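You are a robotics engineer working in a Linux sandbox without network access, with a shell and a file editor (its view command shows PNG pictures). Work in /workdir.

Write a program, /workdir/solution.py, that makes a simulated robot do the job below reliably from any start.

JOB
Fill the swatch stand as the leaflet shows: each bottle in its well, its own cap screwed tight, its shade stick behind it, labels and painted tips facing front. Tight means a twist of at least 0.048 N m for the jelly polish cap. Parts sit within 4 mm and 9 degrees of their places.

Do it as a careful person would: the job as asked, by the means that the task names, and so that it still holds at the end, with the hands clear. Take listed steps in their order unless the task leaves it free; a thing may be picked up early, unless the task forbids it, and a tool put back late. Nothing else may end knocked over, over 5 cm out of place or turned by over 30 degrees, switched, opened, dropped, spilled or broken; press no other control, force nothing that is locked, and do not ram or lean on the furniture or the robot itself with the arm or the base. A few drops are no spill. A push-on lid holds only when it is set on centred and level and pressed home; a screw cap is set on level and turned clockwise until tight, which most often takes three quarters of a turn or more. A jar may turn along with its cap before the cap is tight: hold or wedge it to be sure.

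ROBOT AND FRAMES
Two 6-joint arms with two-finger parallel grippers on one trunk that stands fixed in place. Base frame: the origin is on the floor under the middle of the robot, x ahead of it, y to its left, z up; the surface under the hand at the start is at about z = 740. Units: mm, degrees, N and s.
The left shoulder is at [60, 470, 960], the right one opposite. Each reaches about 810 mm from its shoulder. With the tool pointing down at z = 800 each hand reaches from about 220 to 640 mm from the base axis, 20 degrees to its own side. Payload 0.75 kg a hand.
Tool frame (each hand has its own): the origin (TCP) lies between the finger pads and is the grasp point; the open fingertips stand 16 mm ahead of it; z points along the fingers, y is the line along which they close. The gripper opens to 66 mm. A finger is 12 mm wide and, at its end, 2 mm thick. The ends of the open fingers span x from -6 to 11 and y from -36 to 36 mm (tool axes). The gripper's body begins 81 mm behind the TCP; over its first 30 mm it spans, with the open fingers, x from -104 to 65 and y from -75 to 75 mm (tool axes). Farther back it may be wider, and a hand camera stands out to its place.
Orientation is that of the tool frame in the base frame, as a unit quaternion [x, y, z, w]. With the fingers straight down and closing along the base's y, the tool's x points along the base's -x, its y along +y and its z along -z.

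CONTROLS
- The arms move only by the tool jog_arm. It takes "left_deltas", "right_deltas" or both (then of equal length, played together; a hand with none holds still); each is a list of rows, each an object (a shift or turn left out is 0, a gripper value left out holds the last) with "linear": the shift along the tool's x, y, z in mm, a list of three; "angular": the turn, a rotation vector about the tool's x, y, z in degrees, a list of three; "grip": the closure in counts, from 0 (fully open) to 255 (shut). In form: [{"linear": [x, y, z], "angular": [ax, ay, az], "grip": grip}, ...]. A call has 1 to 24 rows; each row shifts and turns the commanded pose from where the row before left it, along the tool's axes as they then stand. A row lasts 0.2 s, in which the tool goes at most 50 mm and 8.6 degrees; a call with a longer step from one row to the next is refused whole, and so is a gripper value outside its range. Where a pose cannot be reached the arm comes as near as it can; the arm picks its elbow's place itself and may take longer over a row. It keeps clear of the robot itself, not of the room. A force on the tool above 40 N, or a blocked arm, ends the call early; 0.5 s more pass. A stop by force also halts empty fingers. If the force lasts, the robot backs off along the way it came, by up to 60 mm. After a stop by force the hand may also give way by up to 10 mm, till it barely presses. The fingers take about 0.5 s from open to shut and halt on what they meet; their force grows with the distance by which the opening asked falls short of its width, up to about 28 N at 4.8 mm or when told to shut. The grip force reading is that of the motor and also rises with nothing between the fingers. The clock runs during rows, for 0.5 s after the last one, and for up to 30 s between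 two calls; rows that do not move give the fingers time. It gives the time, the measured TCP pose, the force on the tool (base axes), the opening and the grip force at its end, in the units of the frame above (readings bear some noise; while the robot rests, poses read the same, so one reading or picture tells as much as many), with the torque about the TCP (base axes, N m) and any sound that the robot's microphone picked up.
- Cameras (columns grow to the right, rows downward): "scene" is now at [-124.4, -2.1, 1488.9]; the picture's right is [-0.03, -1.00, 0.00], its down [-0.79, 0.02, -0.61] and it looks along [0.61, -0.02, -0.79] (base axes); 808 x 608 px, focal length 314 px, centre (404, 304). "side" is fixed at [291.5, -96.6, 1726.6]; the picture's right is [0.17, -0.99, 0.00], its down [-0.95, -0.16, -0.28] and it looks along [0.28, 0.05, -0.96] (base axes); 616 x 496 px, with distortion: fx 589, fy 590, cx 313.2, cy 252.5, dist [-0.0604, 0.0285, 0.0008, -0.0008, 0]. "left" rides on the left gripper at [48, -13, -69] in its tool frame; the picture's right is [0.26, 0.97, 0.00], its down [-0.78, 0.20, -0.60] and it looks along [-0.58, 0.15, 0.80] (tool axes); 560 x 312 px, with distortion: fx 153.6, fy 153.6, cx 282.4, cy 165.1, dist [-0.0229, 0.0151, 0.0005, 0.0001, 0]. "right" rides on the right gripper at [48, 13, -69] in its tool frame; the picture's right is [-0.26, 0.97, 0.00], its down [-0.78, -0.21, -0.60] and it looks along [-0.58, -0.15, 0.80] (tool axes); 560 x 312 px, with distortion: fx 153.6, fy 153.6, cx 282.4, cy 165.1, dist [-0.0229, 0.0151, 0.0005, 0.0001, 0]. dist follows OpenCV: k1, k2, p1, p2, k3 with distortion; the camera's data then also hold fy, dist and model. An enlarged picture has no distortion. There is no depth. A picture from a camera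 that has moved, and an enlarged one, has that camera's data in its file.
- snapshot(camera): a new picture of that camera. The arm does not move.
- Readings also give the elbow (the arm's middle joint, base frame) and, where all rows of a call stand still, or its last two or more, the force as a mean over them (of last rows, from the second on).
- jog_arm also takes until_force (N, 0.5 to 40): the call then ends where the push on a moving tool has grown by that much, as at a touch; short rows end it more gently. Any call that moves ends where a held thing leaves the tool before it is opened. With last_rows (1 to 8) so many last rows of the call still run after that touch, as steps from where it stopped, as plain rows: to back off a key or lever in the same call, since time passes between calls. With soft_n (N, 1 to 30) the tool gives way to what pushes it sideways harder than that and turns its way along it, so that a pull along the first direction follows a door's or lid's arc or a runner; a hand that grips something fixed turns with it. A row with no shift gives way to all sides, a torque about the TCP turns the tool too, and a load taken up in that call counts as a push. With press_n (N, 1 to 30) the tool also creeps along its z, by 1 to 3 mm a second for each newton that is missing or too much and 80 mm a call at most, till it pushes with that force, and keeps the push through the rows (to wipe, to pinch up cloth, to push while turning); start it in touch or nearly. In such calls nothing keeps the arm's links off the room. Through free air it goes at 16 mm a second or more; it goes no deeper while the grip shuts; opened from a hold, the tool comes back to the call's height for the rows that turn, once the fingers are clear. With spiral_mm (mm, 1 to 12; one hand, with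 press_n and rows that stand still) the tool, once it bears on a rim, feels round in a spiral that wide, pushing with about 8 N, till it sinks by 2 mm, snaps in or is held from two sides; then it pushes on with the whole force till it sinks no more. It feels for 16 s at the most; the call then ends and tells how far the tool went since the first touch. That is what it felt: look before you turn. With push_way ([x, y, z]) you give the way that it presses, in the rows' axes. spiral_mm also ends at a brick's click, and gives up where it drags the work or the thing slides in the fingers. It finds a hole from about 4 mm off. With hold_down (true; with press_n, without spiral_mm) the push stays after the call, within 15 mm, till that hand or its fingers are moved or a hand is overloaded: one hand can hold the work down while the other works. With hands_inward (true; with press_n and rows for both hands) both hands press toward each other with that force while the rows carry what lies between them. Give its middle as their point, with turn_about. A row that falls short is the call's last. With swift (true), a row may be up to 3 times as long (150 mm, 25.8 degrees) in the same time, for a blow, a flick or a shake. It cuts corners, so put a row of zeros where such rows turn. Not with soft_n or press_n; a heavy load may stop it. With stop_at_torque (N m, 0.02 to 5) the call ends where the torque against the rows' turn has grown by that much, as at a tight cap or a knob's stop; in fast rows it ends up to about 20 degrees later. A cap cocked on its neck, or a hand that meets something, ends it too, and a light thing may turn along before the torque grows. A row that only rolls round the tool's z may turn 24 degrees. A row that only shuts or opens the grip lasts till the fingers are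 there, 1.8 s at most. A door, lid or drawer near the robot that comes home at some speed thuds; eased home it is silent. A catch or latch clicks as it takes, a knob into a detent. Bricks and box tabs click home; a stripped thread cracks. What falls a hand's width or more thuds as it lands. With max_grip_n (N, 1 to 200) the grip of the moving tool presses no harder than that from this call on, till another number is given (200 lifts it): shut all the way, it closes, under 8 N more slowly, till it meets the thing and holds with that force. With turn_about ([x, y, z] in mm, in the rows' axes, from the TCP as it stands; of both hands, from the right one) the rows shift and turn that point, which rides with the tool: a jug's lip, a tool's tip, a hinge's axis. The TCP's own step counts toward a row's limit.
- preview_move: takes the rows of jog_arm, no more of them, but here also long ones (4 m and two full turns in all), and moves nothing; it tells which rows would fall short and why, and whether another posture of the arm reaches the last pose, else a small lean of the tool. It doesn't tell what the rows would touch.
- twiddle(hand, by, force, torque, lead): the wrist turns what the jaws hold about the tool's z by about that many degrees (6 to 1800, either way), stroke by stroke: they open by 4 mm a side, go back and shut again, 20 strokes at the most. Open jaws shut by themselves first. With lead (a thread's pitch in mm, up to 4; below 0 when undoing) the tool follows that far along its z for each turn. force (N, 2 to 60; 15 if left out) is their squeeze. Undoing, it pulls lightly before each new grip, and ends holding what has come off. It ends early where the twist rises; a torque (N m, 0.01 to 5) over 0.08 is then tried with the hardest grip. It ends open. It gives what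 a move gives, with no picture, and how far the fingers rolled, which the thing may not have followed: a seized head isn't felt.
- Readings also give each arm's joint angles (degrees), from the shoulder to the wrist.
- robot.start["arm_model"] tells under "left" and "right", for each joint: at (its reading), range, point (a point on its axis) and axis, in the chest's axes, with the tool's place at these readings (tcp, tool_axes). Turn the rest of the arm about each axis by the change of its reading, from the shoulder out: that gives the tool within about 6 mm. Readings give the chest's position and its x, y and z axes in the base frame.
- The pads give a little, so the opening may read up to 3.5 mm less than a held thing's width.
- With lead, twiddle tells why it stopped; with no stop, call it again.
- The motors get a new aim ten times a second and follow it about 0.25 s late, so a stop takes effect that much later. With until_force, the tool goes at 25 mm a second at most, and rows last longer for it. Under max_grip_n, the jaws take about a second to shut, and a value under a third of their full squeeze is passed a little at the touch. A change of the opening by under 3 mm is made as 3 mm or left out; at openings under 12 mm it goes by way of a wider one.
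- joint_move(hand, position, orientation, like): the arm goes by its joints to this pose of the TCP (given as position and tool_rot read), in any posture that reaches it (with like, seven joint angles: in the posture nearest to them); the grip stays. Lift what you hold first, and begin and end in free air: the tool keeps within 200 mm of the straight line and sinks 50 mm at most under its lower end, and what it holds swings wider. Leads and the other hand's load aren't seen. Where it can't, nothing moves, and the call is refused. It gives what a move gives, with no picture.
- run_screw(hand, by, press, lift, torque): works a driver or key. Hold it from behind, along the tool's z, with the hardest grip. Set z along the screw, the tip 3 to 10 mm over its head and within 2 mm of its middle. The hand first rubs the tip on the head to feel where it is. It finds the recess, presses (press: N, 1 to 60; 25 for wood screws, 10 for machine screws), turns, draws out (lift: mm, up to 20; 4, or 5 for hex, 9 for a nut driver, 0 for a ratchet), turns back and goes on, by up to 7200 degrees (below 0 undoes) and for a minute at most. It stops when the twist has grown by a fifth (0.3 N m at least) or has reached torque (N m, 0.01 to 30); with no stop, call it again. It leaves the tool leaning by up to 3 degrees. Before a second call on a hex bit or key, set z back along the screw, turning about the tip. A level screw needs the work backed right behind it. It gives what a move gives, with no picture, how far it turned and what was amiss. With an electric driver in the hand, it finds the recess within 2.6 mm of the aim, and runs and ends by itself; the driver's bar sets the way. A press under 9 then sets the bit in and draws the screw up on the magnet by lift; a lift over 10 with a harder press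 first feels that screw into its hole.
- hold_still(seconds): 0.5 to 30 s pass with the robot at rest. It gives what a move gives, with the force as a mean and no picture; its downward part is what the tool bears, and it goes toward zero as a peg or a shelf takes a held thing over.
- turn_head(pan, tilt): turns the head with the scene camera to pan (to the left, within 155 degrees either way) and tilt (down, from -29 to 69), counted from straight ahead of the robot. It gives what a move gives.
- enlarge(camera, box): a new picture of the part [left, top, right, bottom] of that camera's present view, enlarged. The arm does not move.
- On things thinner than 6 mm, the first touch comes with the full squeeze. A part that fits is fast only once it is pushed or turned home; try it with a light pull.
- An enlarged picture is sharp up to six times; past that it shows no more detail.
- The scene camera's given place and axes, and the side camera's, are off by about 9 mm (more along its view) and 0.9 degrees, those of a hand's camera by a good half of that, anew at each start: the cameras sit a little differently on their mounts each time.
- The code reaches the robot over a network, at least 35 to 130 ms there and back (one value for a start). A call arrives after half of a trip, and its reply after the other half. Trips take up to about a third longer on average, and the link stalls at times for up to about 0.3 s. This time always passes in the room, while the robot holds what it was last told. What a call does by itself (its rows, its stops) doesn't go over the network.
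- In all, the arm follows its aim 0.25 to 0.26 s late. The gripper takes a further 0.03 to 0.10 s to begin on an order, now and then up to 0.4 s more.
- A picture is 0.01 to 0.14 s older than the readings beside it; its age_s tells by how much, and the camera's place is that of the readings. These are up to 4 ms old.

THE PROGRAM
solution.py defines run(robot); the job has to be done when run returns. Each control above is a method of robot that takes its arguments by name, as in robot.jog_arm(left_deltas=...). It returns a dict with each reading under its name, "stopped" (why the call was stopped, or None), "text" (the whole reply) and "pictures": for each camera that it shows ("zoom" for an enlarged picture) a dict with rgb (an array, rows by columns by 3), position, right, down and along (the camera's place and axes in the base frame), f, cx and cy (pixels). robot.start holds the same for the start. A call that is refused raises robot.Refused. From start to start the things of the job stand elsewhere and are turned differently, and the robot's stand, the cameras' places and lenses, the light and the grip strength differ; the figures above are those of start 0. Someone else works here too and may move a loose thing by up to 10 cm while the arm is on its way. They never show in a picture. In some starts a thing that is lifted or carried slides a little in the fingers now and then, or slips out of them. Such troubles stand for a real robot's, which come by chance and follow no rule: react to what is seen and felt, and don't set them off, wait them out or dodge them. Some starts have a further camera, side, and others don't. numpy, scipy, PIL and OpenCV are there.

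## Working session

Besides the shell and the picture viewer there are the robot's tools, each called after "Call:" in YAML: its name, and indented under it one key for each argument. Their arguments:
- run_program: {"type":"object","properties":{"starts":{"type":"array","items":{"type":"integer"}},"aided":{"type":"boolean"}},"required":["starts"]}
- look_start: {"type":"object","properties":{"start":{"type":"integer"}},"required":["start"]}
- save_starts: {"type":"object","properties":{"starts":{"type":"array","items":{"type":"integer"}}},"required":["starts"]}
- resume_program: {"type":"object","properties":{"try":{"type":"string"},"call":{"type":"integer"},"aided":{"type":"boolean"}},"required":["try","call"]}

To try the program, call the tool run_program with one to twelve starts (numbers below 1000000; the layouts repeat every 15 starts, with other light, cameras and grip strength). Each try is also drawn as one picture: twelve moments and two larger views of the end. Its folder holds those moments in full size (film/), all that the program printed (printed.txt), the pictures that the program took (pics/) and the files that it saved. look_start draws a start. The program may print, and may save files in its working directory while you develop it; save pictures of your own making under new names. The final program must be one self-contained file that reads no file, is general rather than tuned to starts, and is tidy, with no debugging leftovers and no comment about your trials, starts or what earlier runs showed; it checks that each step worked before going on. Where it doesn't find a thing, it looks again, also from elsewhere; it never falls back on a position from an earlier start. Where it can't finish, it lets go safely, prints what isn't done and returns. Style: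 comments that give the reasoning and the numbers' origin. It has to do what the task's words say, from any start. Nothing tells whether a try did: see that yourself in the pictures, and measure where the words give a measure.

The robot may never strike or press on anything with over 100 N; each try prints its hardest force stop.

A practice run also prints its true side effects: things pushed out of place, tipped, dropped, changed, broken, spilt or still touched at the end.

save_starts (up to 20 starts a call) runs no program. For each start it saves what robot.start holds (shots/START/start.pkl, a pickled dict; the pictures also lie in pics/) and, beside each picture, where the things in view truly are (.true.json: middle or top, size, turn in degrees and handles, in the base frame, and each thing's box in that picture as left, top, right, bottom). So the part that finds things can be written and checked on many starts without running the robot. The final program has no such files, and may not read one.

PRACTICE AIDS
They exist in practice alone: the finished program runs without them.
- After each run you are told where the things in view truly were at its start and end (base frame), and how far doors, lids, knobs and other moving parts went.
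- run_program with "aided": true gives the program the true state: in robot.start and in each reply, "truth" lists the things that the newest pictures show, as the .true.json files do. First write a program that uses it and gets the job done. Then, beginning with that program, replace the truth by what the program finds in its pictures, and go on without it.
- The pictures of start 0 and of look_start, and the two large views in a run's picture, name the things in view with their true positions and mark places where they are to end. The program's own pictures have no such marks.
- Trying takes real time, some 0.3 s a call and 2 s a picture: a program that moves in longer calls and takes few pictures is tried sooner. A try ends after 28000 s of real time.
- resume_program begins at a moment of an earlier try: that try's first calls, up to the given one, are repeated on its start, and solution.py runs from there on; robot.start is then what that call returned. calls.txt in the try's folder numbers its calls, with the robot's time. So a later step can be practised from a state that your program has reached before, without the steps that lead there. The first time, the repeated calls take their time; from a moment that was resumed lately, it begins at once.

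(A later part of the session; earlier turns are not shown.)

```bash
cd /workdir && cat src/c_vision.py src/d_arm.py
```

```text
# --------------------------------------------------------------------------------------
# Seeing: the outlines of the solids are laid onto the edges in a picture
# --------------------------------------------------------------------------------------
def camera_pose(picture):
    u, _, v = np.linalg.svd(np.array([picture['right'], picture['down'], picture['along']]).T)
    return pose(u @ v, picture['position'])


class Camera(Body):
    """grey is the colour of the bare table in it, by which its cast and brightness are evened out."""
    TABLE_GREY = 150

    def __init__(self, robot, name, bearer, place):
        super().__init__(bearer, place)
        self.robot, self.name, self.grey = robot, name, self.TABLE_GREY

    def look(self, focal=0, points=None):
        """A view of that focal length round points, or a wider one if it takes that to show them."""
        whole = self.robot.start['pictures'][self.name]
        size = np.array(whole['rgb'].shape[1::-1])
        local = Z[None] if points is None else apply(inverse(self.pose), points)
        pixels = (whole['f'] * local[:, :2] / local[:, 2:].clip(1) + (whole['cx'], whole['cy'])).clip(0, size)
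        span = size / np.clip(min(focal / whole['f'], *(size / (np.ptp(pixels, axis=0) + 1))), 1, 6)
        corner = np.clip((pixels.min(0) + pixels.max(0) - span) / 2, 0, size - span)
        corners = [int(value) for value in (*corner, *(corner + span))]
        return View(self.robot.enlarge(camera=self.name, box=corners)['pictures']['zoom'], self)


class View:
    """An enlarged picture; these have no distortion. It is good for as long as its camera stays."""

    def __init__(self, picture, camera):
        self.picture, self.camera = picture, camera
        self.image = (picture['rgb'] * (camera.TABLE_GREY / camera.grey)).astype(np.float32)
        self.size = np.array(self.image.shape[1::-1])
        self.focal = picture['f']
        self.centre = np.array([picture['cx'], picture['cy']]) - 0.5    # pixel middles

    @property
    def pose(self):
        return self.camera.pose

    @property
    def pixels(self):
        return np.dstack(np.meshgrid(*map(np.arange, self.size)))

    @cached_property
    def colours(self):
        """For each pixel its chroma and its shade: 0 for grey and white, -1 for other colours."""
        smooth = cv2.GaussianBlur(self.image, (0, 0), 0.8)
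        grey = smooth.mean(2)
        chroma = np.linalg.norm(smooth - grey[..., None], axis=2)
        hues = smooth @ HUES.T.astype(np.float32)
        plain = chroma < np.maximum(0.15 * grey, 11)        # what the cast and the grain make
        return chroma, np.select([plain, hues.max(2) > 0.9 * chroma], [0, hues.argmax(2)], -1)

    def cover(self, shapes):
        """Which pixels lie within the outlines of (solid, pose) pairs."""
        mask = np.zeros(self.image.shape[:2], np.uint8)
        for solid, frame in shapes:
            corners = self.project(apply(frame, solid.corners))[0].clip(-9999, 9999)
            cv2.fillConvexPoly(mask, cv2.convexHull(corners.round().astype(np.int32)), 1)
        return mask > 0

    def project(self, points):
        """Pixels and depths of points."""
        local = (points - self.pose[:3, 3]) @ self.pose[:3, :3]
        depth = np.maximum(local[..., 2], 1e-3)
        return self.centre + self.focal * local[..., :2] / depth[..., None], depth

    def shows(self, points, border=4):
        pixels, depth = self.project(points)
        return ((pixels > border) & (pixels < self.size - 1 - border)).all(-1) & (depth > 20)

    def on_level(self, pixels, z):
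        """The points at height z that these pixels show."""
        flat = (pixels - self.centre) / self.focal
        rays = np.concatenate([flat, np.ones_like(flat[..., :1])], -1) @ self.pose[:3, :3].T
        return self.pose[:3, 3] + rays * (z - self.pose[2, 3]) / rays[..., 2:]

    def sample(self, pixels, image=None):
        image = self.image if image is None else image
        grid = pixels.reshape(len(pixels), -1, 2).astype(np.float32)
        values = cv2.remap(image, grid, None, cv2.INTER_LINEAR, borderMode=cv2.BORDER_REPLICATE)
        return values.reshape(pixels.shape[:-1] + image.shape[2:])

    def normals(self, marks):
        """Pixels of outline marks, and the outward unit normals there."""
        pixels = self.project(marks[:, 0])[0]
        along = unit(self.project(marks[:, 0] + 0.05 * marks[:, 1])[0] - pixels)
        outward = self.project(marks[:, 0] + 0.05 * marks[:, 2])[0] - pixels
        normals = along[:, ::-1] * (1, -1)
        return pixels, normals * np.sign((normals * outward).sum(1, keepdims=True))

    def edges(self, marks, radius):
        """For each mark the nearest fitting edge within radius pixels: pixel, normal, weight."""
        pixels, normals = self.normals(marks)
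        across = np.arange(-radius - 3, radius + 3.1, 0.5)
        lines = pixels[:, None] + across[:, None] * normals[:, None]
        aside = 1.5 * normals[:, None, ::-1] * (1, -1)
        profile = sum(self.sample(lines + k * aside) for k in (-1, 0, 1)) / 3
        slope = 2 * gaussian_filter1d(profile, 1.6, axis=1, order=1)
        step = marks[:, 3:]
        strength = np.where(step.any(2), (slope * step).sum(2).clip(0), np.linalg.norm(slope, axis=2))
        peaks = (strength >= np.roll(strength, 1, 1)) & (strength > np.roll(strength, -1, 1))
        merit = (np.sqrt(strength) * np.exp(-0.5 * (across / radius) ** 2)
                 * (peaks & (abs(across) <= radius)))
        best, rows = merit.argmax(1).clip(1, len(across) - 2), np.arange(len(marks))
        before, peak, after = (strength[rows, best + k] for k in (-1, 0, 1))
        vertex = (0.5 * (before - after) / np.minimum(before - 2 * peak + after, -1e-6)).clip(-1, 1)
        # The grain makes slopes of about one grey level a pixel; ten are a clear edge.
        weights = ((peak - 1.5) / 10).clip(0, 1) * (merit.max(1) > 0)
        return pixels + (across[best] + vertex / 2)[:, None] * normals, normals, weights

    def evidence(self, marks, points, blur):
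        """How well the marks lie on edges (0 to 1), for many sets of their points."""
        pixels, steps = self.project(points)[0], marks[:, 3]
        left, top = low = (pixels.min((0, 1)) - 4 * blur).clip(0, self.size - 8).astype(int)
        right, bottom = (pixels.max((0, 1)) + 4 * blur).clip(low + 8, self.size).astype(int)
        smooth = cv2.GaussianBlur(self.image[top:bottom, left:right], (0, 0), blur)
        normals, fit = self.normals(marks)[1], np.zeros(points.shape[:2])
        for step in np.unique(steps, axis=0):
            chosen = (steps == step).all(1)
            channel = smooth @ (step if step.any() else unit(LIGHTER)).astype(np.float32)
            across, down = (cv2.Sobel(channel, -1, *order, scale=blur / 8) for order in ((1, 0), (0, 1)))
            slopes = np.dstack([across, down]) / np.sqrt(across ** 2 + down ** 2 + 9)[..., None]
            slope = np.einsum('smk,mk->sm', self.sample(pixels[:, chosen] - low, slopes), normals[chosen])
            fit[:, chosen] = slope.clip(0) ** 2 if step.any() else 0.6 * slope ** 2
        return fit * ((pixels > 0) & (pixels < self.size)).all(-1)


def moved(frame, marks):
    """Outline marks after a motion."""
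    result = marks.copy()
    result[:, :3] = marks[:, :3] @ frame[:3, :3].T
    result[:, 0] += frame[:3, 3]
    return result


def hidden(eye, points, screens):
    """Which points are hidden from eye by any of the (solid, pose) pairs."""
    result = np.zeros(len(points), bool)
    middles = np.array([apply(frame, solid.middle) - eye for solid, frame in screens]).reshape(-1, 3)
    asides = (middles ** 2).sum(1)[:, None] - (middles @ unit(points - eye).T) ** 2
    for (solid, frame), aside in zip(screens, asides):
        near = aside < solid.radius ** 2
        if near.any():
            back = inverse(frame)
            result[near] |= solid.hides(apply(back, eye), apply(back, points[near]))
    return result


def visible_marks(view, solids, frame, screens, alike=False):
    """The outline marks that a view shows of solids at a pose. Between solids that are alike
    in colour there is no edge."""
    eye = apply(inverse(frame), view.pose[:3, 3])
    marks = [solid.outline(eye) for solid in solids]
    if alike:
        marks = [m[~np.any([other.hides(eye, m[:, 0], 9 if (other.step == solid.step).all() else 1)
                            for other in solids], 0)] for solid, m in zip(solids, marks)]
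    marks = moved(frame, np.concatenate(marks))
    marks = marks[view.shows(marks[:, 0])]
    return marks[~hidden(view.pose[:3, 3], marks[:, 0], screens)]


def pixel_rates(view, points, normals, pivot):
    """How fast points move along the normals in the picture as a twist about pivot grows."""
    pixels, depth = view.project(points)
    outward = ((pixels - view.centre) * normals).sum(1)
    rates = np.c_[view.focal * normals, -outward] / depth[:, None] @ view.pose[:3, :3].T
    return np.c_[np.cross(points - pivot, rates) * RAD, rates]


def sweep(view, marks, middle, reach):
    """The level motion that lays marks best on edges, of all within reach mm and 30 degrees."""
    marks = marks[::1 + len(marks) // 250]
    steps = np.linspace(-reach, reach, 71)
    places, best = grid(steps, steps, [0]), (-1, None)
    for yaw in range(-30, 31, 2):
        turned = motion(np.r_[yaw * Z, 0 * Z], middle)
        fits = view.evidence(moved(turned, marks), apply(turned, marks[:, 0]) + places[:, None], 2.5).mean(1)
        if fits.max() > best[0]:
            best = fits.max(), shift(places[fits.argmax()]) @ turned
    return best[1]


def rough_twist(view, marks, pivot, doubt):
    """Find the twist that lays marks on edges by drawing many and breeding from the best."""
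    random = np.random.default_rng(0)
    marks = marks[random.permutation(len(marks))[:200]]
    rates = pixel_rates(view, marks[:, 0], view.normals(marks)[1], pivot)
    stiffness, best, scatter = np.linalg.inv(doubt), np.zeros((1, 6)), doubt
    for stage in range(7):
        width = math.sqrt(np.percentile((rates @ scatter * rates).sum(1), 75))      # in pixels
        if width < 1.5:
            break
        count = int(np.clip(150 * width, 400, 800 if stage else 3000))
        twists = best[random.integers(len(best), size=count)]
        twists[len(best):] += random.multivariate_normal(
            np.zeros(6), scatter / (4 if stage else 1), count - len(best), check_valid='ignore')
        turns = Rotation.from_rotvec(-twists[:, :3] * RAD).as_matrix()
        fits = view.evidence(marks, (marks[:, 0] - pivot) @ turns + pivot + twists[:, None, 3:],
                             np.clip(width / 3, 1, 7))
        merit = min(len(marks), 100) * fits.mean(1) - 0.5 * (twists @ stiffness * twists).sum(1)
        best = twists[np.argsort(-merit)[:30]]
        scatter = np.cov(best.T) + doubt / 2000
    return best[0]


def align(view, marks_at, pivot, doubt):
    """Move a model onto the edges in a view.

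    marks_at(twist) gives the model's visible marks after a twist about pivot, whose covariance is
    doubt. Gives the twist, its new covariance and the share of the marks that then lie on edges.
    """
    twist, stiffness = np.zeros(6), np.linalg.inv(doubt)
    for radius in (None, 5, 3, 2):
        marks = marks_at(twist)
        if len(marks) < 8:
            return np.zeros(6), doubt, 0.0
        if not radius:
            twist = rough_twist(view, marks, pivot, doubt)
            continue
        unmoved = apply(inverse(motion(twist, pivot)), marks[:, 0])
        found, normals, clarity = view.edges(marks, radius)
        # Blur and the model's own faults shift all edges of a neighbourhood alike, outward or
        # inward, by about 0.3 pixels or 0.15 mm.
        bias = np.hypot(0.3, 0.15 * view.focal / view.project(marks[:, 0])[1])
        shared = np.outer(bias, bias) * np.exp(-cdist(unmoved, unmoved, 'sqeuclidean') / 400)
        for _ in range(4):
            points = apply(motion(twist, pivot), unmoved)
            rates = pixel_rates(view, points, normals, pivot + twist[3:])
            misses = ((found - view.project(points)[0]) * normals).sum(1)
            weights = clarity / (1 + (4 * misses / radius) ** 2)        # these shut out false edges
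            weighted = np.linalg.solve(shared + np.diag(1 / (weights + 1e-6)), rates).T
            covariance = np.linalg.inv(weighted @ rates + stiffness)
            twist = twist + covariance @ (weighted @ misses - stiffness @ twist)
    return twist, covariance, float(np.mean((clarity > 0.1) & (abs(misses) < 1.2)))


# --------------------------------------------------------------------------------------
# The arm
# --------------------------------------------------------------------------------------
UPPER_ARM, ELBOW_BEND = math.hypot(60, 300), math.atan2(60, 300)
FOREARM, HAND = 300.0, 199.8        # link lengths, as in robot.start['arm_model']
# Joint ranges, a little inside of the told ones. The elbow stays off 11, where the arm is
# stretched, and the wrist's bend off zero, where its two rolls flip. A degree counts the more
# the farther it moves the hand.
LOWEST = np.array([-171, -100, 18, -171, 14, -171])
HIGHEST = np.array([171, 69, 174, 171, 120, 171])
WEIGHTS = np.array([2.5, 2.5, 0.7, 1, 1, 1])


class Trouble(Exception):
    """A step did not work out."""


def shoulder_of(side):
    return np.array([60, side * 470, 960])


def chain(side, joints):
    """Tool pose in the base frame, and a point and the axis of each joint."""
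    steps = ((-side * Z, shoulder_of(side)), (Y, (0, 0, 0)), (Y, (60, 0, 300)),
             (-side * Z, (0, 0, FOREARM)), (Y, (0, 0, 0)), (-side * Z, (0, 0, 0)))
    frame, points, axes = np.eye(4), [], []
    for (axis, offset), angle in zip(steps, joints):
        frame = frame @ pose(turn(axis * angle), offset)
        points.append(frame[:3, 3])
        axes.append(frame[:3, :3] @ axis)
    return frame @ shift(HAND * Z), np.array(points), np.array(axes)


def joints_of(side, tool):
    """The joint angles for tool poses in the base frame; out of reach, the arm is stretched."""
    x, y, z = np.moveaxis(tool[..., :3, 3] - HAND * tool[..., :3, 2] - shoulder_of(side), -1, 0)
    span = np.sqrt(x * x + y * y + z * z).clip(50, UPPER_ARM + FOREARM - 0.01)
    waist = np.arctan2(y, x)
    upper = np.arctan2(np.hypot(x, y), z) - np.arccos((UPPER_ARM ** 2 + span ** 2 - FOREARM ** 2) / (2 * UPPER_ARM * span))
    fore = upper + np.arccos((span ** 2 - UPPER_ARM ** 2 - FOREARM ** 2) / (2 * UPPER_ARM * FOREARM))
    # The tool's x and z axes as seen from the forearm give the wrist's three angles.
    ahead, aside, up = np.moveaxis(tool[..., :3, :3], (-2, -1), (0, 1))
    ahead, aside = np.cos(waist) * ahead + np.sin(waist) * aside, np.cos(waist) * aside - np.sin(waist) * ahead
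    across, along = np.cos(fore) * ahead - np.sin(fore) * up, np.sin(fore) * ahead + np.cos(fore) * up
    return np.stack([-side * waist, upper - ELBOW_BEND, fore - upper + ELBOW_BEND,
                     -side * np.arctan2(aside[2], across[2]), np.arccos(along[2].clip(-1, 1)),
                     -side * np.arctan2(along[1], -along[0])], -1) / RAD


def eased(count):
    """Shares of a way that start and stop gently."""
    shares = np.arange(1, count + 1) / count
    return shares ** 2 * (3 - 2 * shares)


def glide(start, end, count):
    return [start + share * (end - start) for share in eased(count)]


class Hand(Body):
    """Its place on the wrist is what the joints' biases leave unexplained. That changes with the
    posture, so it fades as the arm moves on."""
    DOUBT = spread(0.25, 0.9)
    middle, opening = PINCH, 66

    def marks(self, view, screens):
        marks = np.concatenate([visible_marks(view, [solid], frame, [])
                                for solid, frame in finger_shapes(self.pose, self.opening, FINGER_ENDS)])
        return marks[apply(inverse(self.pose), marks[:, 0])[:, 2] > -19]

    def fade(self, kept):
        self.place = between(HERE, self.place, kept)
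        self.scale_doubt(kept)
        self.loosen((1 - kept ** 2) * self.DOUBT)
        self.belief.refresh()


class Arm(Body):
    """One arm. As a body it is the wrist, and its place is the bias of each joint's reading.

    A joint comes to rest off its command: by a sag, and by its friction against the way in which
    it last went (both measured in free air). The commands are sent ahead by these.
    """
    SAG = np.array([0, 1.03, 0.26, 0, 0.16, 0])
    FRICTION = np.array([0.14, 0.93, 0.34, 0.16, 0.26, 0.18])
    WEIGHT = np.array([0, 0.52, 0, 0, 0, 0])                    # more of both, times the shoulder's sine
    SMALLEST = np.array([0.03, 0.03, 0.06, 0.2, 0.1, 0.3])      # steps of about 0.3 mm at the fingers
    SMOOTH = np.array([0.45, 1.2, 1.5, 1.5, 1.5, 0.1])          # over shorter ways they move in jerks

    def __init__(self, robot, belief, name):
        self.robot, self.name, self.side = robot, name, 1 if name == 'left' else -1
        self.joints, self.ways, self.surplus = np.zeros((3, 6))
        super().__init__(Body(belief), np.zeros(6))
        self.base, self.hand = self.bearer, Hand(self)
        belief.doubt[self.span, self.span] = np.diag(np.array([0.3, 1, 1.2, 3, 2, 2.5]) ** 2)
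        self.read(robot.start)
        self.hand.fade(0)
        self.aim = None                         # the commanded pose, in the base frame
        self.camera = Camera(robot, name, self.hand, inverse(self.reading) @ camera_pose(robot.start['pictures'][name]))
        # Parked, the hand is out of the way, and its camera looks along the stand from the side.
        self.parked = joints_of(self.side, hand_pose((450, self.side * 380, 1060), -self.side * 78, 47))

    def refresh(self):
        tool, self.points, self.axes = chain(self.side, self.joints + self.place)
        self.pose = self.bearer.pose @ tool

    def correct(self, change):
        self.place = self.place + change

    def own_rates(self, pivot):
        points, axes = apply(self.base.pose, self.points), self.axes @ self.base.pose[:3, :3].T
        return np.c_[axes, np.cross(axes, pivot - points) * RAD].T

    def read(self, reply):
        self.reading = pose(Rotation.from_quat(reply[self.name + '_tool_rot']).as_matrix(),
                            reply[self.name + '_position'])
        # The joints read to 0.1 degrees, which is a millimetre at the hand; the position refines them.
        joints = np.delete(reply[self.name + '_joint angles'], 2)
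        tool, points, axes = chain(self.side, joints)
        rates = np.cross(axes, tool[:3, 3] - points).T * RAD
        self.joints = joints + np.linalg.pinv(rates) @ (self.reading - tool)[:3, 3]
        self.hand.opening = reply[self.name + '_gripper_width']
        self.torque = np.array(reply[self.name + '_wrist_torque'])
        self.belief.refresh()

    @property
    def tool(self):
        return self.hand.pose

    @property
    def load(self):
        return next((body for body in self.belief.bodies if body.bearer is self.hand and body.solids), None)

    def tool_at(self, joints):
        return self.base.pose @ chain(self.side, joints + self.place)[0] @ self.hand.place

    def joints_for(self, tool):
        return joints_of(self.side, inverse(self.base.pose) @ tool @ inverse(self.hand.place)) - self.place

    def reserve(self, tool):
        """How far all joints stay within their ranges at tool poses."""
        joints = self.joints_for(tool)
        return (WEIGHTS * np.minimum(joints - LOWEST, HIGHEST - joints)).min(-1)

    # ---- moving
    def wake(self):
        """Go to the parked pose by joint_move, since only then the commanded pose is known."""
        self.aim = chain(self.side, self.parked)[0]
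        self.read(self.robot.joint_move(hand=self.name, position=self.aim[:3, 3].tolist(),
                                        orientation=Rotation.from_matrix(self.aim[:3, :3]).as_quat().tolist(),
                                        like=np.insert(self.parked, 2, 0).tolist()))
        self.hand.fade(0)

    def rows_to(self, aim):
        """Rows that take the command to aim, within a row's limits of 50 mm and 8.6 degrees. They
        are rounded as the robot rounds them, or the command would drift off unnoticed."""
        twist, rows = twist_between(self.aim, aim), []
        count = math.ceil(max(np.linalg.norm(twist[:3]) / 8, np.linalg.norm(twist[3:]) / 48, 1e-6))
        for k in range(count):
            step = inverse(self.aim) @ between(self.aim, aim, 1 / (count - k))
            linear, angular = step[:3, 3].round(1), turn_of(step).round(2)
            self.aim = self.aim @ pose(turn(angular), linear)
            rows.append({'linear': linear.tolist(), 'angular': angular.tolist()})
        return rows

    def jog(self, rows, **options):
        for first in range(0, len(rows), 24):
            before = self.joints
            reply = self.robot.jog_arm(**{self.name + '_deltas': rows[first:first + 24]}, **options)
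            self.read(reply)
            self.hand.fade(math.exp(-0.03 - np.linalg.norm(self.joints - before) / 60))
            if reply['stopped']:
                self.aim, self.surplus = self.reading, np.zeros(6)
                raise Trouble(f'the {self.name} arm was {reply["stopped"]}')

    def command_for(self, joints):
        weight = self.WEIGHT * math.sin(joints[1] * RAD)
        return joints - self.SAG - 2 * weight + self.ways * (self.FRICTION + weight) + self.surplus

    def follow(self, path):
        """Go through joint angles, a row for each."""
        rows, passed = [], self.joints
        for joints in np.clip(path, LOWEST - 2, HIGHEST):
            moving = abs(joints - passed) > self.SMALLEST
            self.ways, passed = np.where(moving, np.sign(joints - passed), self.ways), np.where(moving, joints, passed)
            rows += self.rows_to(chain(self.side, self.command_for(joints))[0])
        self.jog(rows + [{}])

    def swing(self, *stops):
        """Go from one set of joint angles to the next, at up to 150 mm and 35 degrees a second."""
        path, self.surplus = [self.joints], np.zeros(6)
        for joints in stops:
            distance = np.linalg.norm(twist_between(self.tool_at(path[-1]), self.tool_at(joints))[3:])
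            path += glide(path[-1], joints, 2 + int(max(distance / 20, abs(joints - path[-1]).max() / 4.5)))
        self.follow(path[1:])

    def straight(self, start, end, stride):
        """The joint angles along a straight way between tool poses, about stride mm apart."""
        twist = twist_between(start, end)
        count = 2 + int(max(np.linalg.norm(twist[3:]) / stride, np.linalg.norm(twist[:3]) / 4))
        return [self.joints_for(between(start, end, share)) for share in eased(count)]

    def line(self, tool, stride=6.0):
        self.follow(self.straight(self.tool, tool, stride))

    def run_up(self, tool, point, away):
        """Come to a pose from a start that lies away from it, to within a millimetre. For that all
        joints have to run a fair way; so the start is also turned a little about a point of the hand.
        Half of what a joint then misses by is made up for from there on."""
        end, pivot = self.joints_for(tool).clip(LOWEST, HIGHEST), apply(tool, point)
        turns = grid(range(-6, 7, 2), (-3, -1.5, 0, 1.5, 3), [0])[:, :2] @ np.array([Z, tool[:3, 1]])
        starts = np.array([motion(np.r_[turned, away], pivot) @ tool for turned in turns])
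        merits = ((abs(self.joints_for(starts) - end) / self.SMOOTH).clip(0, 1).sum(1)
                  - 0.05 * np.linalg.norm(turns, axis=1) + self.reserve(starts).clip(None, 0))
        path = self.straight(self.tool, starts[merits.argmax()], 7)
        self.follow(path + path[-1:] + glide(path[-1], end, 4 + int(np.linalg.norm(away) / 6)))
        self.surplus = (self.surplus + (end - self.joints) / 2).clip(-1, 1)

    def settle(self, tool, point, away, tolerance, tries=3):
        """Run up till a point of the hand is within tolerance of its place, along x, y and z."""
        for _ in range(tries):
            self.run_up(tool, point, away)
            if np.linalg.norm(twist_between(self.tool, tool, point)[3:] / tolerance) < 1:
                break

    def sink(self, point, depth, rock=0):
        """Lower a point by the shoulder alone; that leaves the other joints where they were set.
        Waist and elbow may meanwhile rock it twice round a circle of rock mm, which frees it from a rim."""
        rates, count = self.own_rates(point)[3:], 12 if rock else 4
        path = np.array(glide(self.joints, self.joints - np.eye(6)[1] * depth / rates[2, 1], count))
        angles = np.arange(1, count)[:, None] * math.pi / 3 + (0, math.pi / 2)
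        path[:-1, [0, 2]] += rock * np.sin(angles) / np.linalg.norm(rates[:2, [0, 2]], axis=0)
        self.follow(path)

    def open_to(self, width):
        if abs(width - self.hand.opening) > 2:
            self.jog([{'grip': round(255 * (1 - min(width, 66) / 66))}])

    def shut(self, force):
        self.jog([{'grip': 255}], max_grip_n=force)
```

```bash
cd /workdir && cat src/e_world.py src/f_plan.py
```

```text
# --------------------------------------------------------------------------------------
# What the robot knows of the table, and how it looks at it
# --------------------------------------------------------------------------------------
FLIP = pose(turn(180 * Z))
FOUND, GOOD, SURE = 0.35, 0.65, 0.8     # merits (0 to 1) with which a thing counts as found, and so on
CLOSE = 230         # the focal length at which a hand's camera shows a whole part and the stand
INK = 0.15          # strokes at least this deep are print
CREEP = spread(0.2, 0.15)       # how far a part may move from one look to the next
# Doubts of a part's place in the hand, in the tool's axes: just taken, and after a slide. The pads
# leave it freest to turn about the line along which they close.
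TAKEN, SLID = ((1.5, 3, 1.5), (0.8, 1, 0.8)), ((3, 7, 3), (3, 0.7, 3))


class World:
    def __init__(self, robot):
        self.belief = Belief()
        self.arms = [Arm(robot, self.belief, name) for name in ('left', 'right')]
        self.head = Body(self.belief)
        self.eye = Camera(robot, 'scene', self.head, HERE)
        self.kit = kit = Kit(self.belief)
        bottles = [Bottle(kit, shade) for shade in range(6)]
        self.parts = (bottles + [Cap(kit, shade, bottles[shade]) for shade in range(6)]
                      + [Stick(kit, shade) for shade in range(6)])
        self.clutter = []

    def obstacles(self, *without):
        """(solid, pose) of the blocks and of the parts that are not in a hand."""
        bodies = self.kit.blocks + [part for part in self.parts if part.at_rest]
        return [shape for body in bodies if body not in without for shape in body.shapes]

    def fences(self):
        """(solid, pose) of what else the hands have to keep off."""
        return [(solid, HERE) for solid in self.clutter + [LEAFLET]] + [(PLATFORM, self.arms[0].base.pose)]

    def screens(self, view, *without):
        """(solid, pose) of all that may be in a view's way."""
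        screens = self.obstacles(*without)
        for arm in self.arms:
            screens += finger_shapes(arm.tool, arm.hand.opening, FINGER_ENDS, FINGER_ROOTS)
            if arm.camera is not view.camera:
                screens += [(solid, arm.tool) for solid in PALM]
            if arm.load and arm.load not in without:
                screens += arm.load.shapes
        return screens

    # ---- learning from a view
    def fit(self, view, body):
        """Lay a body's outline onto a view's edges, and correct the belief by that. Gives the
        share of the outline that was found."""
        belief, frame, eye = self.belief, body.pose, view.pose
        before, pivot = belief.save(), apply(frame, body.middle)
        rates = body.rates(pivot) - view.camera.rates(pivot)
        doubt = rates @ belief.doubt @ rates.T + spread(0.002, 0.005)
        gain = belief.doubt @ rates.T @ np.linalg.inv(doubt)

        def take_in(twist):
            for _ in range(2):      # the second time for what is not linear
                seen = eye @ inverse(view.pose) @ body.pose
                belief.correct(gain @ twist_between(seen, motion(twist, pivot) @ frame, body.middle))

        def marks_at(twist):
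            take_in(twist)
            screens = self.screens(view, *[body] * (body in self.parts))
            marks = moved(eye @ inverse(view.pose), body.marks(view, screens))
            belief.restore(before)
            return marks

        twist, doubt_after, share = align(view, marks_at, pivot, doubt)
        take_in(twist)
        belief.doubt -= gain @ (doubt - doubt_after) @ gain.T
        return share

    def choose(self, trials, least=FOUND):
        """Go through trials, each of which changes the belief and yields a merit, till one is sure.
        The best one's belief is kept and its merit given; none below least counts."""
        before = self.belief.save()
        best, kept = 0.0, before
        for merit in trials:
            if merit > max(best, least):
                best, kept = merit, self.belief.save()
            self.belief.restore(before)
            if best >= SURE:
                break
        self.belief.restore(kept)
        return best

    def locate(self, view):
        """Learn from the blocks' outlines where the camera is and where they are. The block that
        shows most goes first; if that fits poorly, the mat does, with the camera in more doubt.
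        Gives the share found of each block that is in view."""
        def block_trials(block):
            yield self.fit(view, block)
            if block is not mat:
                block.loosen(sliding(1.5, 5))       # it was shoved
                yield 0.85 * self.fit(view, block)

        def trials(blocks):
            for weight in (1, 0.9):
                for block in blocks:
                    block.loosen(sliding(0.02, 0.1) * (block is not mat))
                shares = {block: self.choose(block_trials(block), 0.45) for block in blocks}
                merit = weight * np.average(list(shares.values()), weights=[counts[block] for block in blocks])
                outcomes[merit] = shares
                yield merit
                view.camera.bearer.loosen(spread(0.6, 3))
                blocks.sort(key=lambda block: block is not mat or counts[mat] < 60)

        mat, screens = self.kit.mat, self.screens(view)
        counts = {block: count for block in self.kit.loose if (count := len(block.marks(view, screens))) >= 15}
        outcomes = {0: dict.fromkeys(counts, 0)}
        return outcomes[self.choose(trials(sorted(counts, key=counts.get, reverse=True)), 0.1) if counts else 0]

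    def hand_view(self, arm, part=None):
        """Look with a hand's camera, at a part and what is below it if one is given."""
        if part:
            corners = np.vstack([apply(frame, solid.corners) for solid, frame in part.shapes])
            distance = np.linalg.norm(corners[0] - arm.camera.pose[:3, 3])
            view = arm.camera.look(max(CLOSE, 1.4 * distance), np.vstack([corners + 8 * Z, corners - 20 * Z]))
        else:
            view = arm.camera.look()
        self.locate(view)
        return view

    # ---- the kit
    def find_kit(self):
        """Find the kit anywhere on the table before the robot, and set the frame by it."""
        view = self.eye.look(600)
        told = camera_pose(view.picture)
        self.head.move_to(self.belief, shift((-550, 0, TABLE_Z - 740)) @ told)      # the table is at about 740
        marks = visible_marks(view, [block.solids[0] for block in self.kit.loose], HERE, [])
        self.head.move_to(self.belief, inverse(sweep(view, marks, 0 * Z, 210)) @ self.head.pose)
        self.head.loosen(spread(0.7, 8))        # the camera's told pose is off by about that
        self.head.loosen(sliding(1, 4), 0 * Z)
        for block in self.kit.loose[1:]:
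            block.loosen(sliding(0.3, 1))
        shares = self.locate(view)
        if min(shares.get(block, 0) for block in self.kit.loose[:2]) < 0.5:
            raise Trouble('the kit is not in sight')
        kit = told @ inverse(view.pose)
        for arm in self.arms:
            arm.base.move_to(self.belief, inverse(pose(turn(yaw_of(kit) * Z), kit[:3, 3])))     # the kit is level
            arm.base.loosen(spread((0.2, 0.2, 1), 15), 0 * Z)
        bare = view.project(grid(range(-200, -110, 10), range(-200, 200, 10), [TABLE_Z]))[0]
        self.eye.grey = np.median(view.sample(bare), 0)

    def find_blocks(self, view):
        """See that the blocks are where they were, and search round any that is not."""
        def trials(block):
            marks = visible_marks(view, block.solids + block.patches, block.pose, [])
            block.move_to(block.bearer, sweep(view, marks, apply(block.pose, block.middle), 110) @ block.pose)
            block.loosen(sliding(1.5, 3))
            yield self.fit(view, block)

        for block, share in self.locate(view).items():
            if share < 0.5:
                self.choose(trials(block), GOOD)

    def find_clutter(self, view):
        """Fence in the big coloured things beside the kit. On the side that faces the camera,
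        which is the kit's side, their outline in the picture is their outline on the table."""
        ground = view.on_level(view.pixels, TABLE_Z)
        beside = (abs(ground[..., 1]) > 312) | (ground[..., 0] < MAT_FRONT - 2)
        near = (abs(ground[..., 1]) < 560) & (ground[..., 0] > -260) & (ground[..., 0] < 150)
        coloured = ((view.colours[1] != 0) & beside & near).astype(np.uint8)
        coloured = cv2.morphologyEx(coloured, cv2.MORPH_OPEN, np.ones((17, 17)))    # 27 mm: no part
        count, labels = cv2.connectedComponents(coloured)
        self.clutter = []
        for label in range(1, count):
            outline = cv2.convexHull(ground[labels == label][:, :2].astype(np.float32))
            outline = cv2.approxPolyDP(outline, 2, True)[:, 0]
            self.clutter.append(Solid([(x, y, z) for x, y in outline for z in (TABLE_Z, 60)], spacing=6))

    def calibrate_camera(self, arm):
        """Find the camera's true place on the hand from the fingers' outlines at three openings,
        and the table's colour. The hand must be over the bare table."""
        def trials():
            arm.camera.loosen(spread(1.0, (4, 4, 8), arm.camera.pose[:3, :3]))
            shares = []
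            for width in (66, 40, 20):
                arm.open_to(width)
                view = arm.camera.look(340, apply(arm.tool, [5 * Z]))
                shares.append(self.fit(view, arm.hand))
                if width == 66:
                    grey = np.percentile(view.picture['rgb'].reshape(-1, 3), 75, axis=0)
            arm.camera.grey = grey
            arm.camera.scale_doubt(0)
            yield min(shares)

        return self.choose(trials(), GOOD)

    # ---- judging a part's pose
    def ink(self, part, view, frame):
        """How deep the strokes are where a part's number should be (0 to 1); None if out of sight."""
        points, eye = apply(frame, part.printed[0]), view.pose[:3, 3]
        if (unit(eye - points[0]) @ frame[:3, :3] @ part.printed[1] < 0.3 or not view.shows(points).all()
                or hidden(eye, points, self.screens(view, part)).mean() > 0.3):
            return None
        values = view.sample(view.project(points)[0]).mean(1)
        picture = values.reshape(len(np.unique(part.printed[0][:, 1])), -1)
        paper = cv2.morphologyEx(picture, cv2.MORPH_CLOSE, np.ones((7, 7)))
        return float(np.percentile(1 - picture / np.maximum(paper, 1), 85))

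    def read_label(self, part, view):
        """A bottle has the same outline from behind: turn its pose round if the label says so."""
        if isinstance(part, Bottle) and not part.is_at(part.goal):
            front, back = self.ink(part, view, part.pose), self.ink(part, view, part.pose @ FLIP)
            if front is not None and front < INK or back is not None and back > INK:
                part.lay(part.pose @ FLIP, 0.3)

    def paint(self, part, view, strict=False):
        """Where a view has a part's colour. The navy stand has the hue of Ice, but less chroma."""
        chroma, shades = view.colours
        mask = shades == part.shade
        if strict and part.shade == 2:
            mask &= (chroma > 24) | ~view.cover(self.kit.stand.shapes)
        return mask.astype(np.float32)

    def rims(self, part, view, frame, screens):
        """Pixels 1.3 mm inside and outside of the outline of a part's painted solids."""
        marks = visible_marks(view, part.solids[-2:], frame, screens, True)
        pixels, normals = view.normals(marks)
        offsets = normals * 1.3 * view.focal / view.project(marks[:, :1])[1]
        return pixels - offsets, pixels + offsets

    def likeness(self, part, view, mask, frame):
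        """How far (0 to 1) a view has a part's colour and number where a pose has them."""
        inside = self.rims(part, view, frame, self.screens(view, part))[0]
        if len(inside) < 20 or not view.shows(apply(frame, part.painted), 20):
            return 0.0
        painted = view.sample(inside, view.cover([(solid, frame) for solid in part.stickers]).astype(np.float32)) < 0.1
        likeness = view.sample(inside, mask) @ painted / max(painted.sum(), 15)
        if isinstance(part, Stick) or (isinstance(part, Cap) and not part.shade):
            inks = [ink for turned in (HERE, FLIP) if (ink := self.ink(part, view, frame @ turned)) is not None]
            likeness *= 0.4 if inks and max(inks) < INK else 1
        return likeness

    def merit(self, part, view, mask):
        """Fit a part at rest to a view, and tell how sure it then is that it's there."""
        share = self.fit(view, part)
        self.read_label(part, view)
        if not any(map(part.is_at, part.seat_poses)) and gap(part.shapes, self.obstacles(part), 0) < -3:
            return 0.0
        # Grey is everywhere, so for a white part the outline counts twice.
        return share ** (1 if part.shade else 2) * self.likeness(part, view, mask, part.pose)

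    # ---- searching for parts
    def unlike_surroundings(self, part, view, scale):
        """How far (0 to 1) each pixel stands out from the bare table, mat or block that it is on."""
        grey, result = view.image.mean(2), np.zeros(view.image.shape[:2], np.float32)
        taken = view.cover(self.screens(view, part, *self.kit.blocks) + [(solid, HERE) for solid in self.clutter])
        taken |= view.on_level(view.pixels, TABLE_Z)[..., 0] > LEAFLET.corners[:, 0].min()
        for block in self.kit.blocks[::-1]:
            region = view.cover(block.shapes) | (block is self.kit.table)
            bare = cv2.erode((region & ~taken).astype(np.float32), np.ones((int(5 * scale),) * 2))
            usual, share = (cv2.blur(image, (int(70 * scale),) * 2) for image in (grey * bare, bare))
            usual /= share + 1e-6
            # On a dark top white is lighter; on a light one its shaded side is darker.
            result += bare * (np.where(usual > 110, abs(grey - usual), grey - usual) / 20).clip(0, 1)
            taken |= region
        return result

    def guesses(self, part, view, mask, rests):
        """The likeliest poses of a part in these rests, under the blobs of its colour that no other
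        part explains."""
        scale = view.focal / np.linalg.norm(view.pose[:3, 3] - view.on_level(view.size / 2, MAT_Z))
        mask = mask * ~view.cover([shape for other in self.parts for shape in other.shapes
                                   if other is not part and other.shade == part.shade])
        if not part.shade:
            mask = mask * self.unlike_surroundings(part, view, scale)
        blobs = cv2.GaussianBlur(mask, (0, 0), 5 * scale) - cv2.blur(mask, (int(60 * scale),) * 2)
        peaks = np.argwhere((blobs > 0.15) & (blobs == cv2.dilate(blobs, np.ones((int(14 * scale),) * 2))))
        nudges = grid(range(-8, 9, 2), range(-8, 9, 2), [0])[:, None, :2] * scale
        fences, guesses = self.clutter + [LEAFLET], []
        for pixel, rest, block in product(peaks[np.argsort(-blobs[tuple(peaks.T)])][:10, ::-1],
                                          rests, self.kit.blocks[:4]):
            height = apply(part.resting(rest, part.painted, Z, block.top), part.painted)[2]
            over = view.on_level(pixel, height)
            if self.kit.block_under(over) is not block or min(fence.distance(over) for fence in fences) < -5:
                continue
            tried = []
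            for yaw in range(0, 180 if rest[2, 2] > 0.9 else 360, 15):
                frame = part.resting(turn(yaw * Z) @ rest, part.painted, over, block.top)
                inside, outside = self.rims(part, view, frame, [])
                if len(inside) >= 25:
                    fits = (view.sample(inside + nudges, mask) - view.sample(outside + nudges, mask)).mean(1)
                    nudge = view.on_level(pixel + nudges[fits.argmax(), 0], height) - over
                    tried.append((fits.max(), shift(nudge) @ frame))
            guesses += sorted(tried, key=lambda guess: -guess[0])[:3]
        return [frame for fit, frame in sorted(guesses, key=lambda guess: -guess[0])[:12] if fit > 0.15]

    def track(self, part, view):
        """Trials of a part at rest where it last was."""
        mask = self.paint(part, view)
        part.loosen(CREEP)
        yield self.merit(part, view, mask)
        part.lay(part.pose, 1.6)
        yield 0.9 * self.merit(part, view, mask)

    def search(self, part, views, rests):
        """Trials of a part where it last was and in its free seats or, given rests, anywhere."""
        for view in views:
            mask = self.paint(part, view, True)
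            if rests:
                guesses = self.guesses(part, view, mask, rests)
            else:
                if part.bearer and view.shows(apply(part.pose, part.painted), 20):
                    yield from self.track(part, view)
                guesses = [seat for seat in part.seat_poses if not any(other.is_at(seat) for other in self.parts)]
            for guess in guesses:
                if self.likeness(part, view, mask, guess) > FOUND:
                    part.lay(guess)
                    yield self.merit(part, view, mask)

    def find(self, parts, views):
        """Find parts in views, trying the likelier things first. White comes last, since it is
        told from its surroundings only once the rest is known. A part that was seen from near by
        to be in its place needs less to be believed there."""
        merits = {}
        for part in sorted(parts, key=lambda part: not part.shade):
            placed = part.is_at(part.goal)
            merits[part] = self.choose(self.search(part, views, None), FOUND / (2 if placed else 1))
            if not merits[part]:
                part.move_to(None)
            elif placed and part.is_at(part.goal):
                merits[part] += 1
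        for rests in (slice(1), slice(1), slice(1, None)):      # twice, since parts hide each other
            for part in [part for part, merit in merits.items() if merit < GOOD]:
                least = max(1.25 * merits[part], FOUND)
                merits[part] = self.choose(self.search(part, views, part.rests[rests]), least) or merits[part]
        return merits

    def survey(self):
        """Find the blocks and all loose parts with the head's camera; the arms must be parked.
        What is not on the mat or near it is looked for all round it."""
        view = self.eye.look(600)
        self.find_blocks(view)
        self.find_clutter(view)
        views, wanted = [], [part for part in self.parts if part.at_rest or not part.bearer]
        for places in (grid([20], (220, 0, -240), [0]), grid((-170, 20), (420, 150, -150, -420), [0])):
            for place in places:
                views.append(self.eye.look(1600, [place]))
                self.locate(views[-1])
            self.find(wanted, views)
            wanted = [part for part in wanted if not part.bearer]
            if not wanted:
                break

    # ---- following a part from near by
    def watch(self, part, arm, anew=False):
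        """Look at a part at rest with a hand's camera, and correct its place. Looked at anew, it
        may turn out to lie otherwise or elsewhere."""
        view = self.hand_view(arm, part)
        if not (self.find([part], [view])[part] if anew else self.choose(self.track(part, view), FOUND / 2)):
            raise Trouble(f'{part.name} is not where it was thought to be')
        return view

    def watch_load(self, arm, across=False):
        """Look at what a hand holds, and correct its place in the hand. Earlier looks count on,
        since they may have shown what is now hidden, unless a slide fits clearly better.

        The hand's own camera lies in the plane in which a part swings between the fingers, and
        hardly sees that swing. The parked hand's camera sees it from across the table.
        """
        def trials():
            slid = spread(*SLID, arm.tool[:3, :3])
            for doubt, weight in ((CREEP, 1), (slid, 0.9), (9 * slid, 0.82)):
                part.loosen(doubt, apply(arm.tool, PINCH))
                yield weight * np.mean([self.fit(view, part) for view in views])

        part = arm.load
        views = [self.hand_view(arm, part)]
        if across:
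            view = self.hand_view(self.arms[arm is self.arms[0]], part)
            if len(part.marks(view, self.screens(view, part))) >= 25:
                views.insert(0, view)
        if not self.choose(trials()):
            raise Trouble(f'{part.name} does not show in the {arm.name} hand')
        return views[-1]


# --------------------------------------------------------------------------------------
# Planning: which arm takes a part, how, and where it is handed on
# --------------------------------------------------------------------------------------
SLACK = 13          # how much wider than a part the fingers open
LEG = 4             # the cost of one more carry
HAND_CORNERS = np.vstack([apply(frame, solid.corners) for solid, frame in hand_shapes(HERE, 30)])


def penalty(value, good, least):
    """A cost that grows as a value falls from good to least. Up to 3 below that it is a last resort."""
    lack = np.maximum(least - value, 0)
    return np.where(lack > 3, np.inf, 3 * (np.maximum(good - value, 0) / (good - least)) ** 2 + 4 * lack)


def strain(arm, tools):
    """The cost of tool poses for an arm. The straighter its elbow, the less evenly it moves."""
    return penalty(arm.reserve(tools), 16, 0) + penalty(arm.joints_for(tools)[..., 2], 70, 17) * 1.5


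def next_step(world, part):
    """The first step of the cheapest way to bring a part to its goal: the arm, the part's pose,
    the grasp, and whether that pose is the goal.

    Neither arm reaches all wells, and a turned part can't go in as it is taken, so a way may lead
    over stages. A step costs the more the nearer the arm comes to its joints' limits and the hand
    to other things; the latter is slow to work out, so that is done only along the way that
    looks best.
    """
    arms, mat = world.arms, world.kit.mat.pose
    holder = next((arm for arm in arms if arm.load is part), None)
    places = [(part.goal, 0)] + [(mat @ place, cost) for place, cost in part.stages(arms[0].base.pose[1, 3])]
    grasps = list(part.grasps)
    if holder:
        grasps.append(Grasp(inverse(part.place), holder.hand.opening, np.inf, part.final_grip))
    else:
        places.append((part.pose, np.inf))
    frames = np.array([place for place, _ in places])[:, None] @ np.array(part.spins)
    tools = frames[:, :, None] @ np.array([grasp.tool for grasp in grasps])
    place_costs, grasp_costs = np.array([cost for _, cost in places]), np.array([grasp.cost for grasp in grasps])
    costs = np.array([strain(arm, tools) for arm in arms])          # arm, place, spin, grasp
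    costs[:, (tools[..., 2, :3] @ HAND_CORNERS.T).min(-1) + tools[..., 2, 3] < TABLE_Z - 3] = np.inf
    costs[:, 0, :, [not grasp.final for grasp in grasps]] = np.inf
    others, checked = world.obstacles(part) + world.fences(), {}

    def crowding(place, spin, grasp):
        room = gap(hand_shapes(tools[place, spin, grasp], grasps[grasp].width + SLACK), others)
        if place and place_costs[place] < np.inf:       # a stage has to be free of all but table and mat
            room = min(room, gap([(solid, frames[place, spin]) for solid in part.solids], others[2:]) - 3)
        return penalty(room, 10, 0)

    while True:
        least, values = costs.min(2), np.r_[0, np.full(len(places) - 1, np.inf)]
        for _ in range(3):
            setting = least + (values + place_costs)[:, None]
            taking = least + (setting.min(1) + grasp_costs + LEG)[:, None]
            values[1:] = taking.min((0, 2))[1:]
        steps, place = [], len(places) - 1
        while place and len(steps) < 8:
            if holder and not steps:
                arm, grasp = arms.index(holder), len(grasps) - 1
            else:
                arm, grasp = np.unravel_index(taking[:, place].argmin(), taking[:, place].shape)
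                steps.append((arm, place, grasp))
            place = setting[arm, :, grasp].argmin()
            steps.append((arm, place, grasp))
            if setting[arm, place, grasp] == np.inf or least[steps[0]] == np.inf:
                raise Trouble(f'there is no way to bring {part.name} to its place')
        steps = [(arm, (place, costs[arm, place, :, grasp].argmin(), grasp)) for arm, place, grasp in steps]
        fresh = {step for _, step in steps} - checked.keys()
        if not fresh:
            arm, (place, spin, grasp) = steps[0]
            return arms[arm], frames[place, spin], grasps[grasp], place == 0
        for step in fresh:
            checked[step] = crowding(*step)
            costs[(slice(None), *step)] += checked[step]
```

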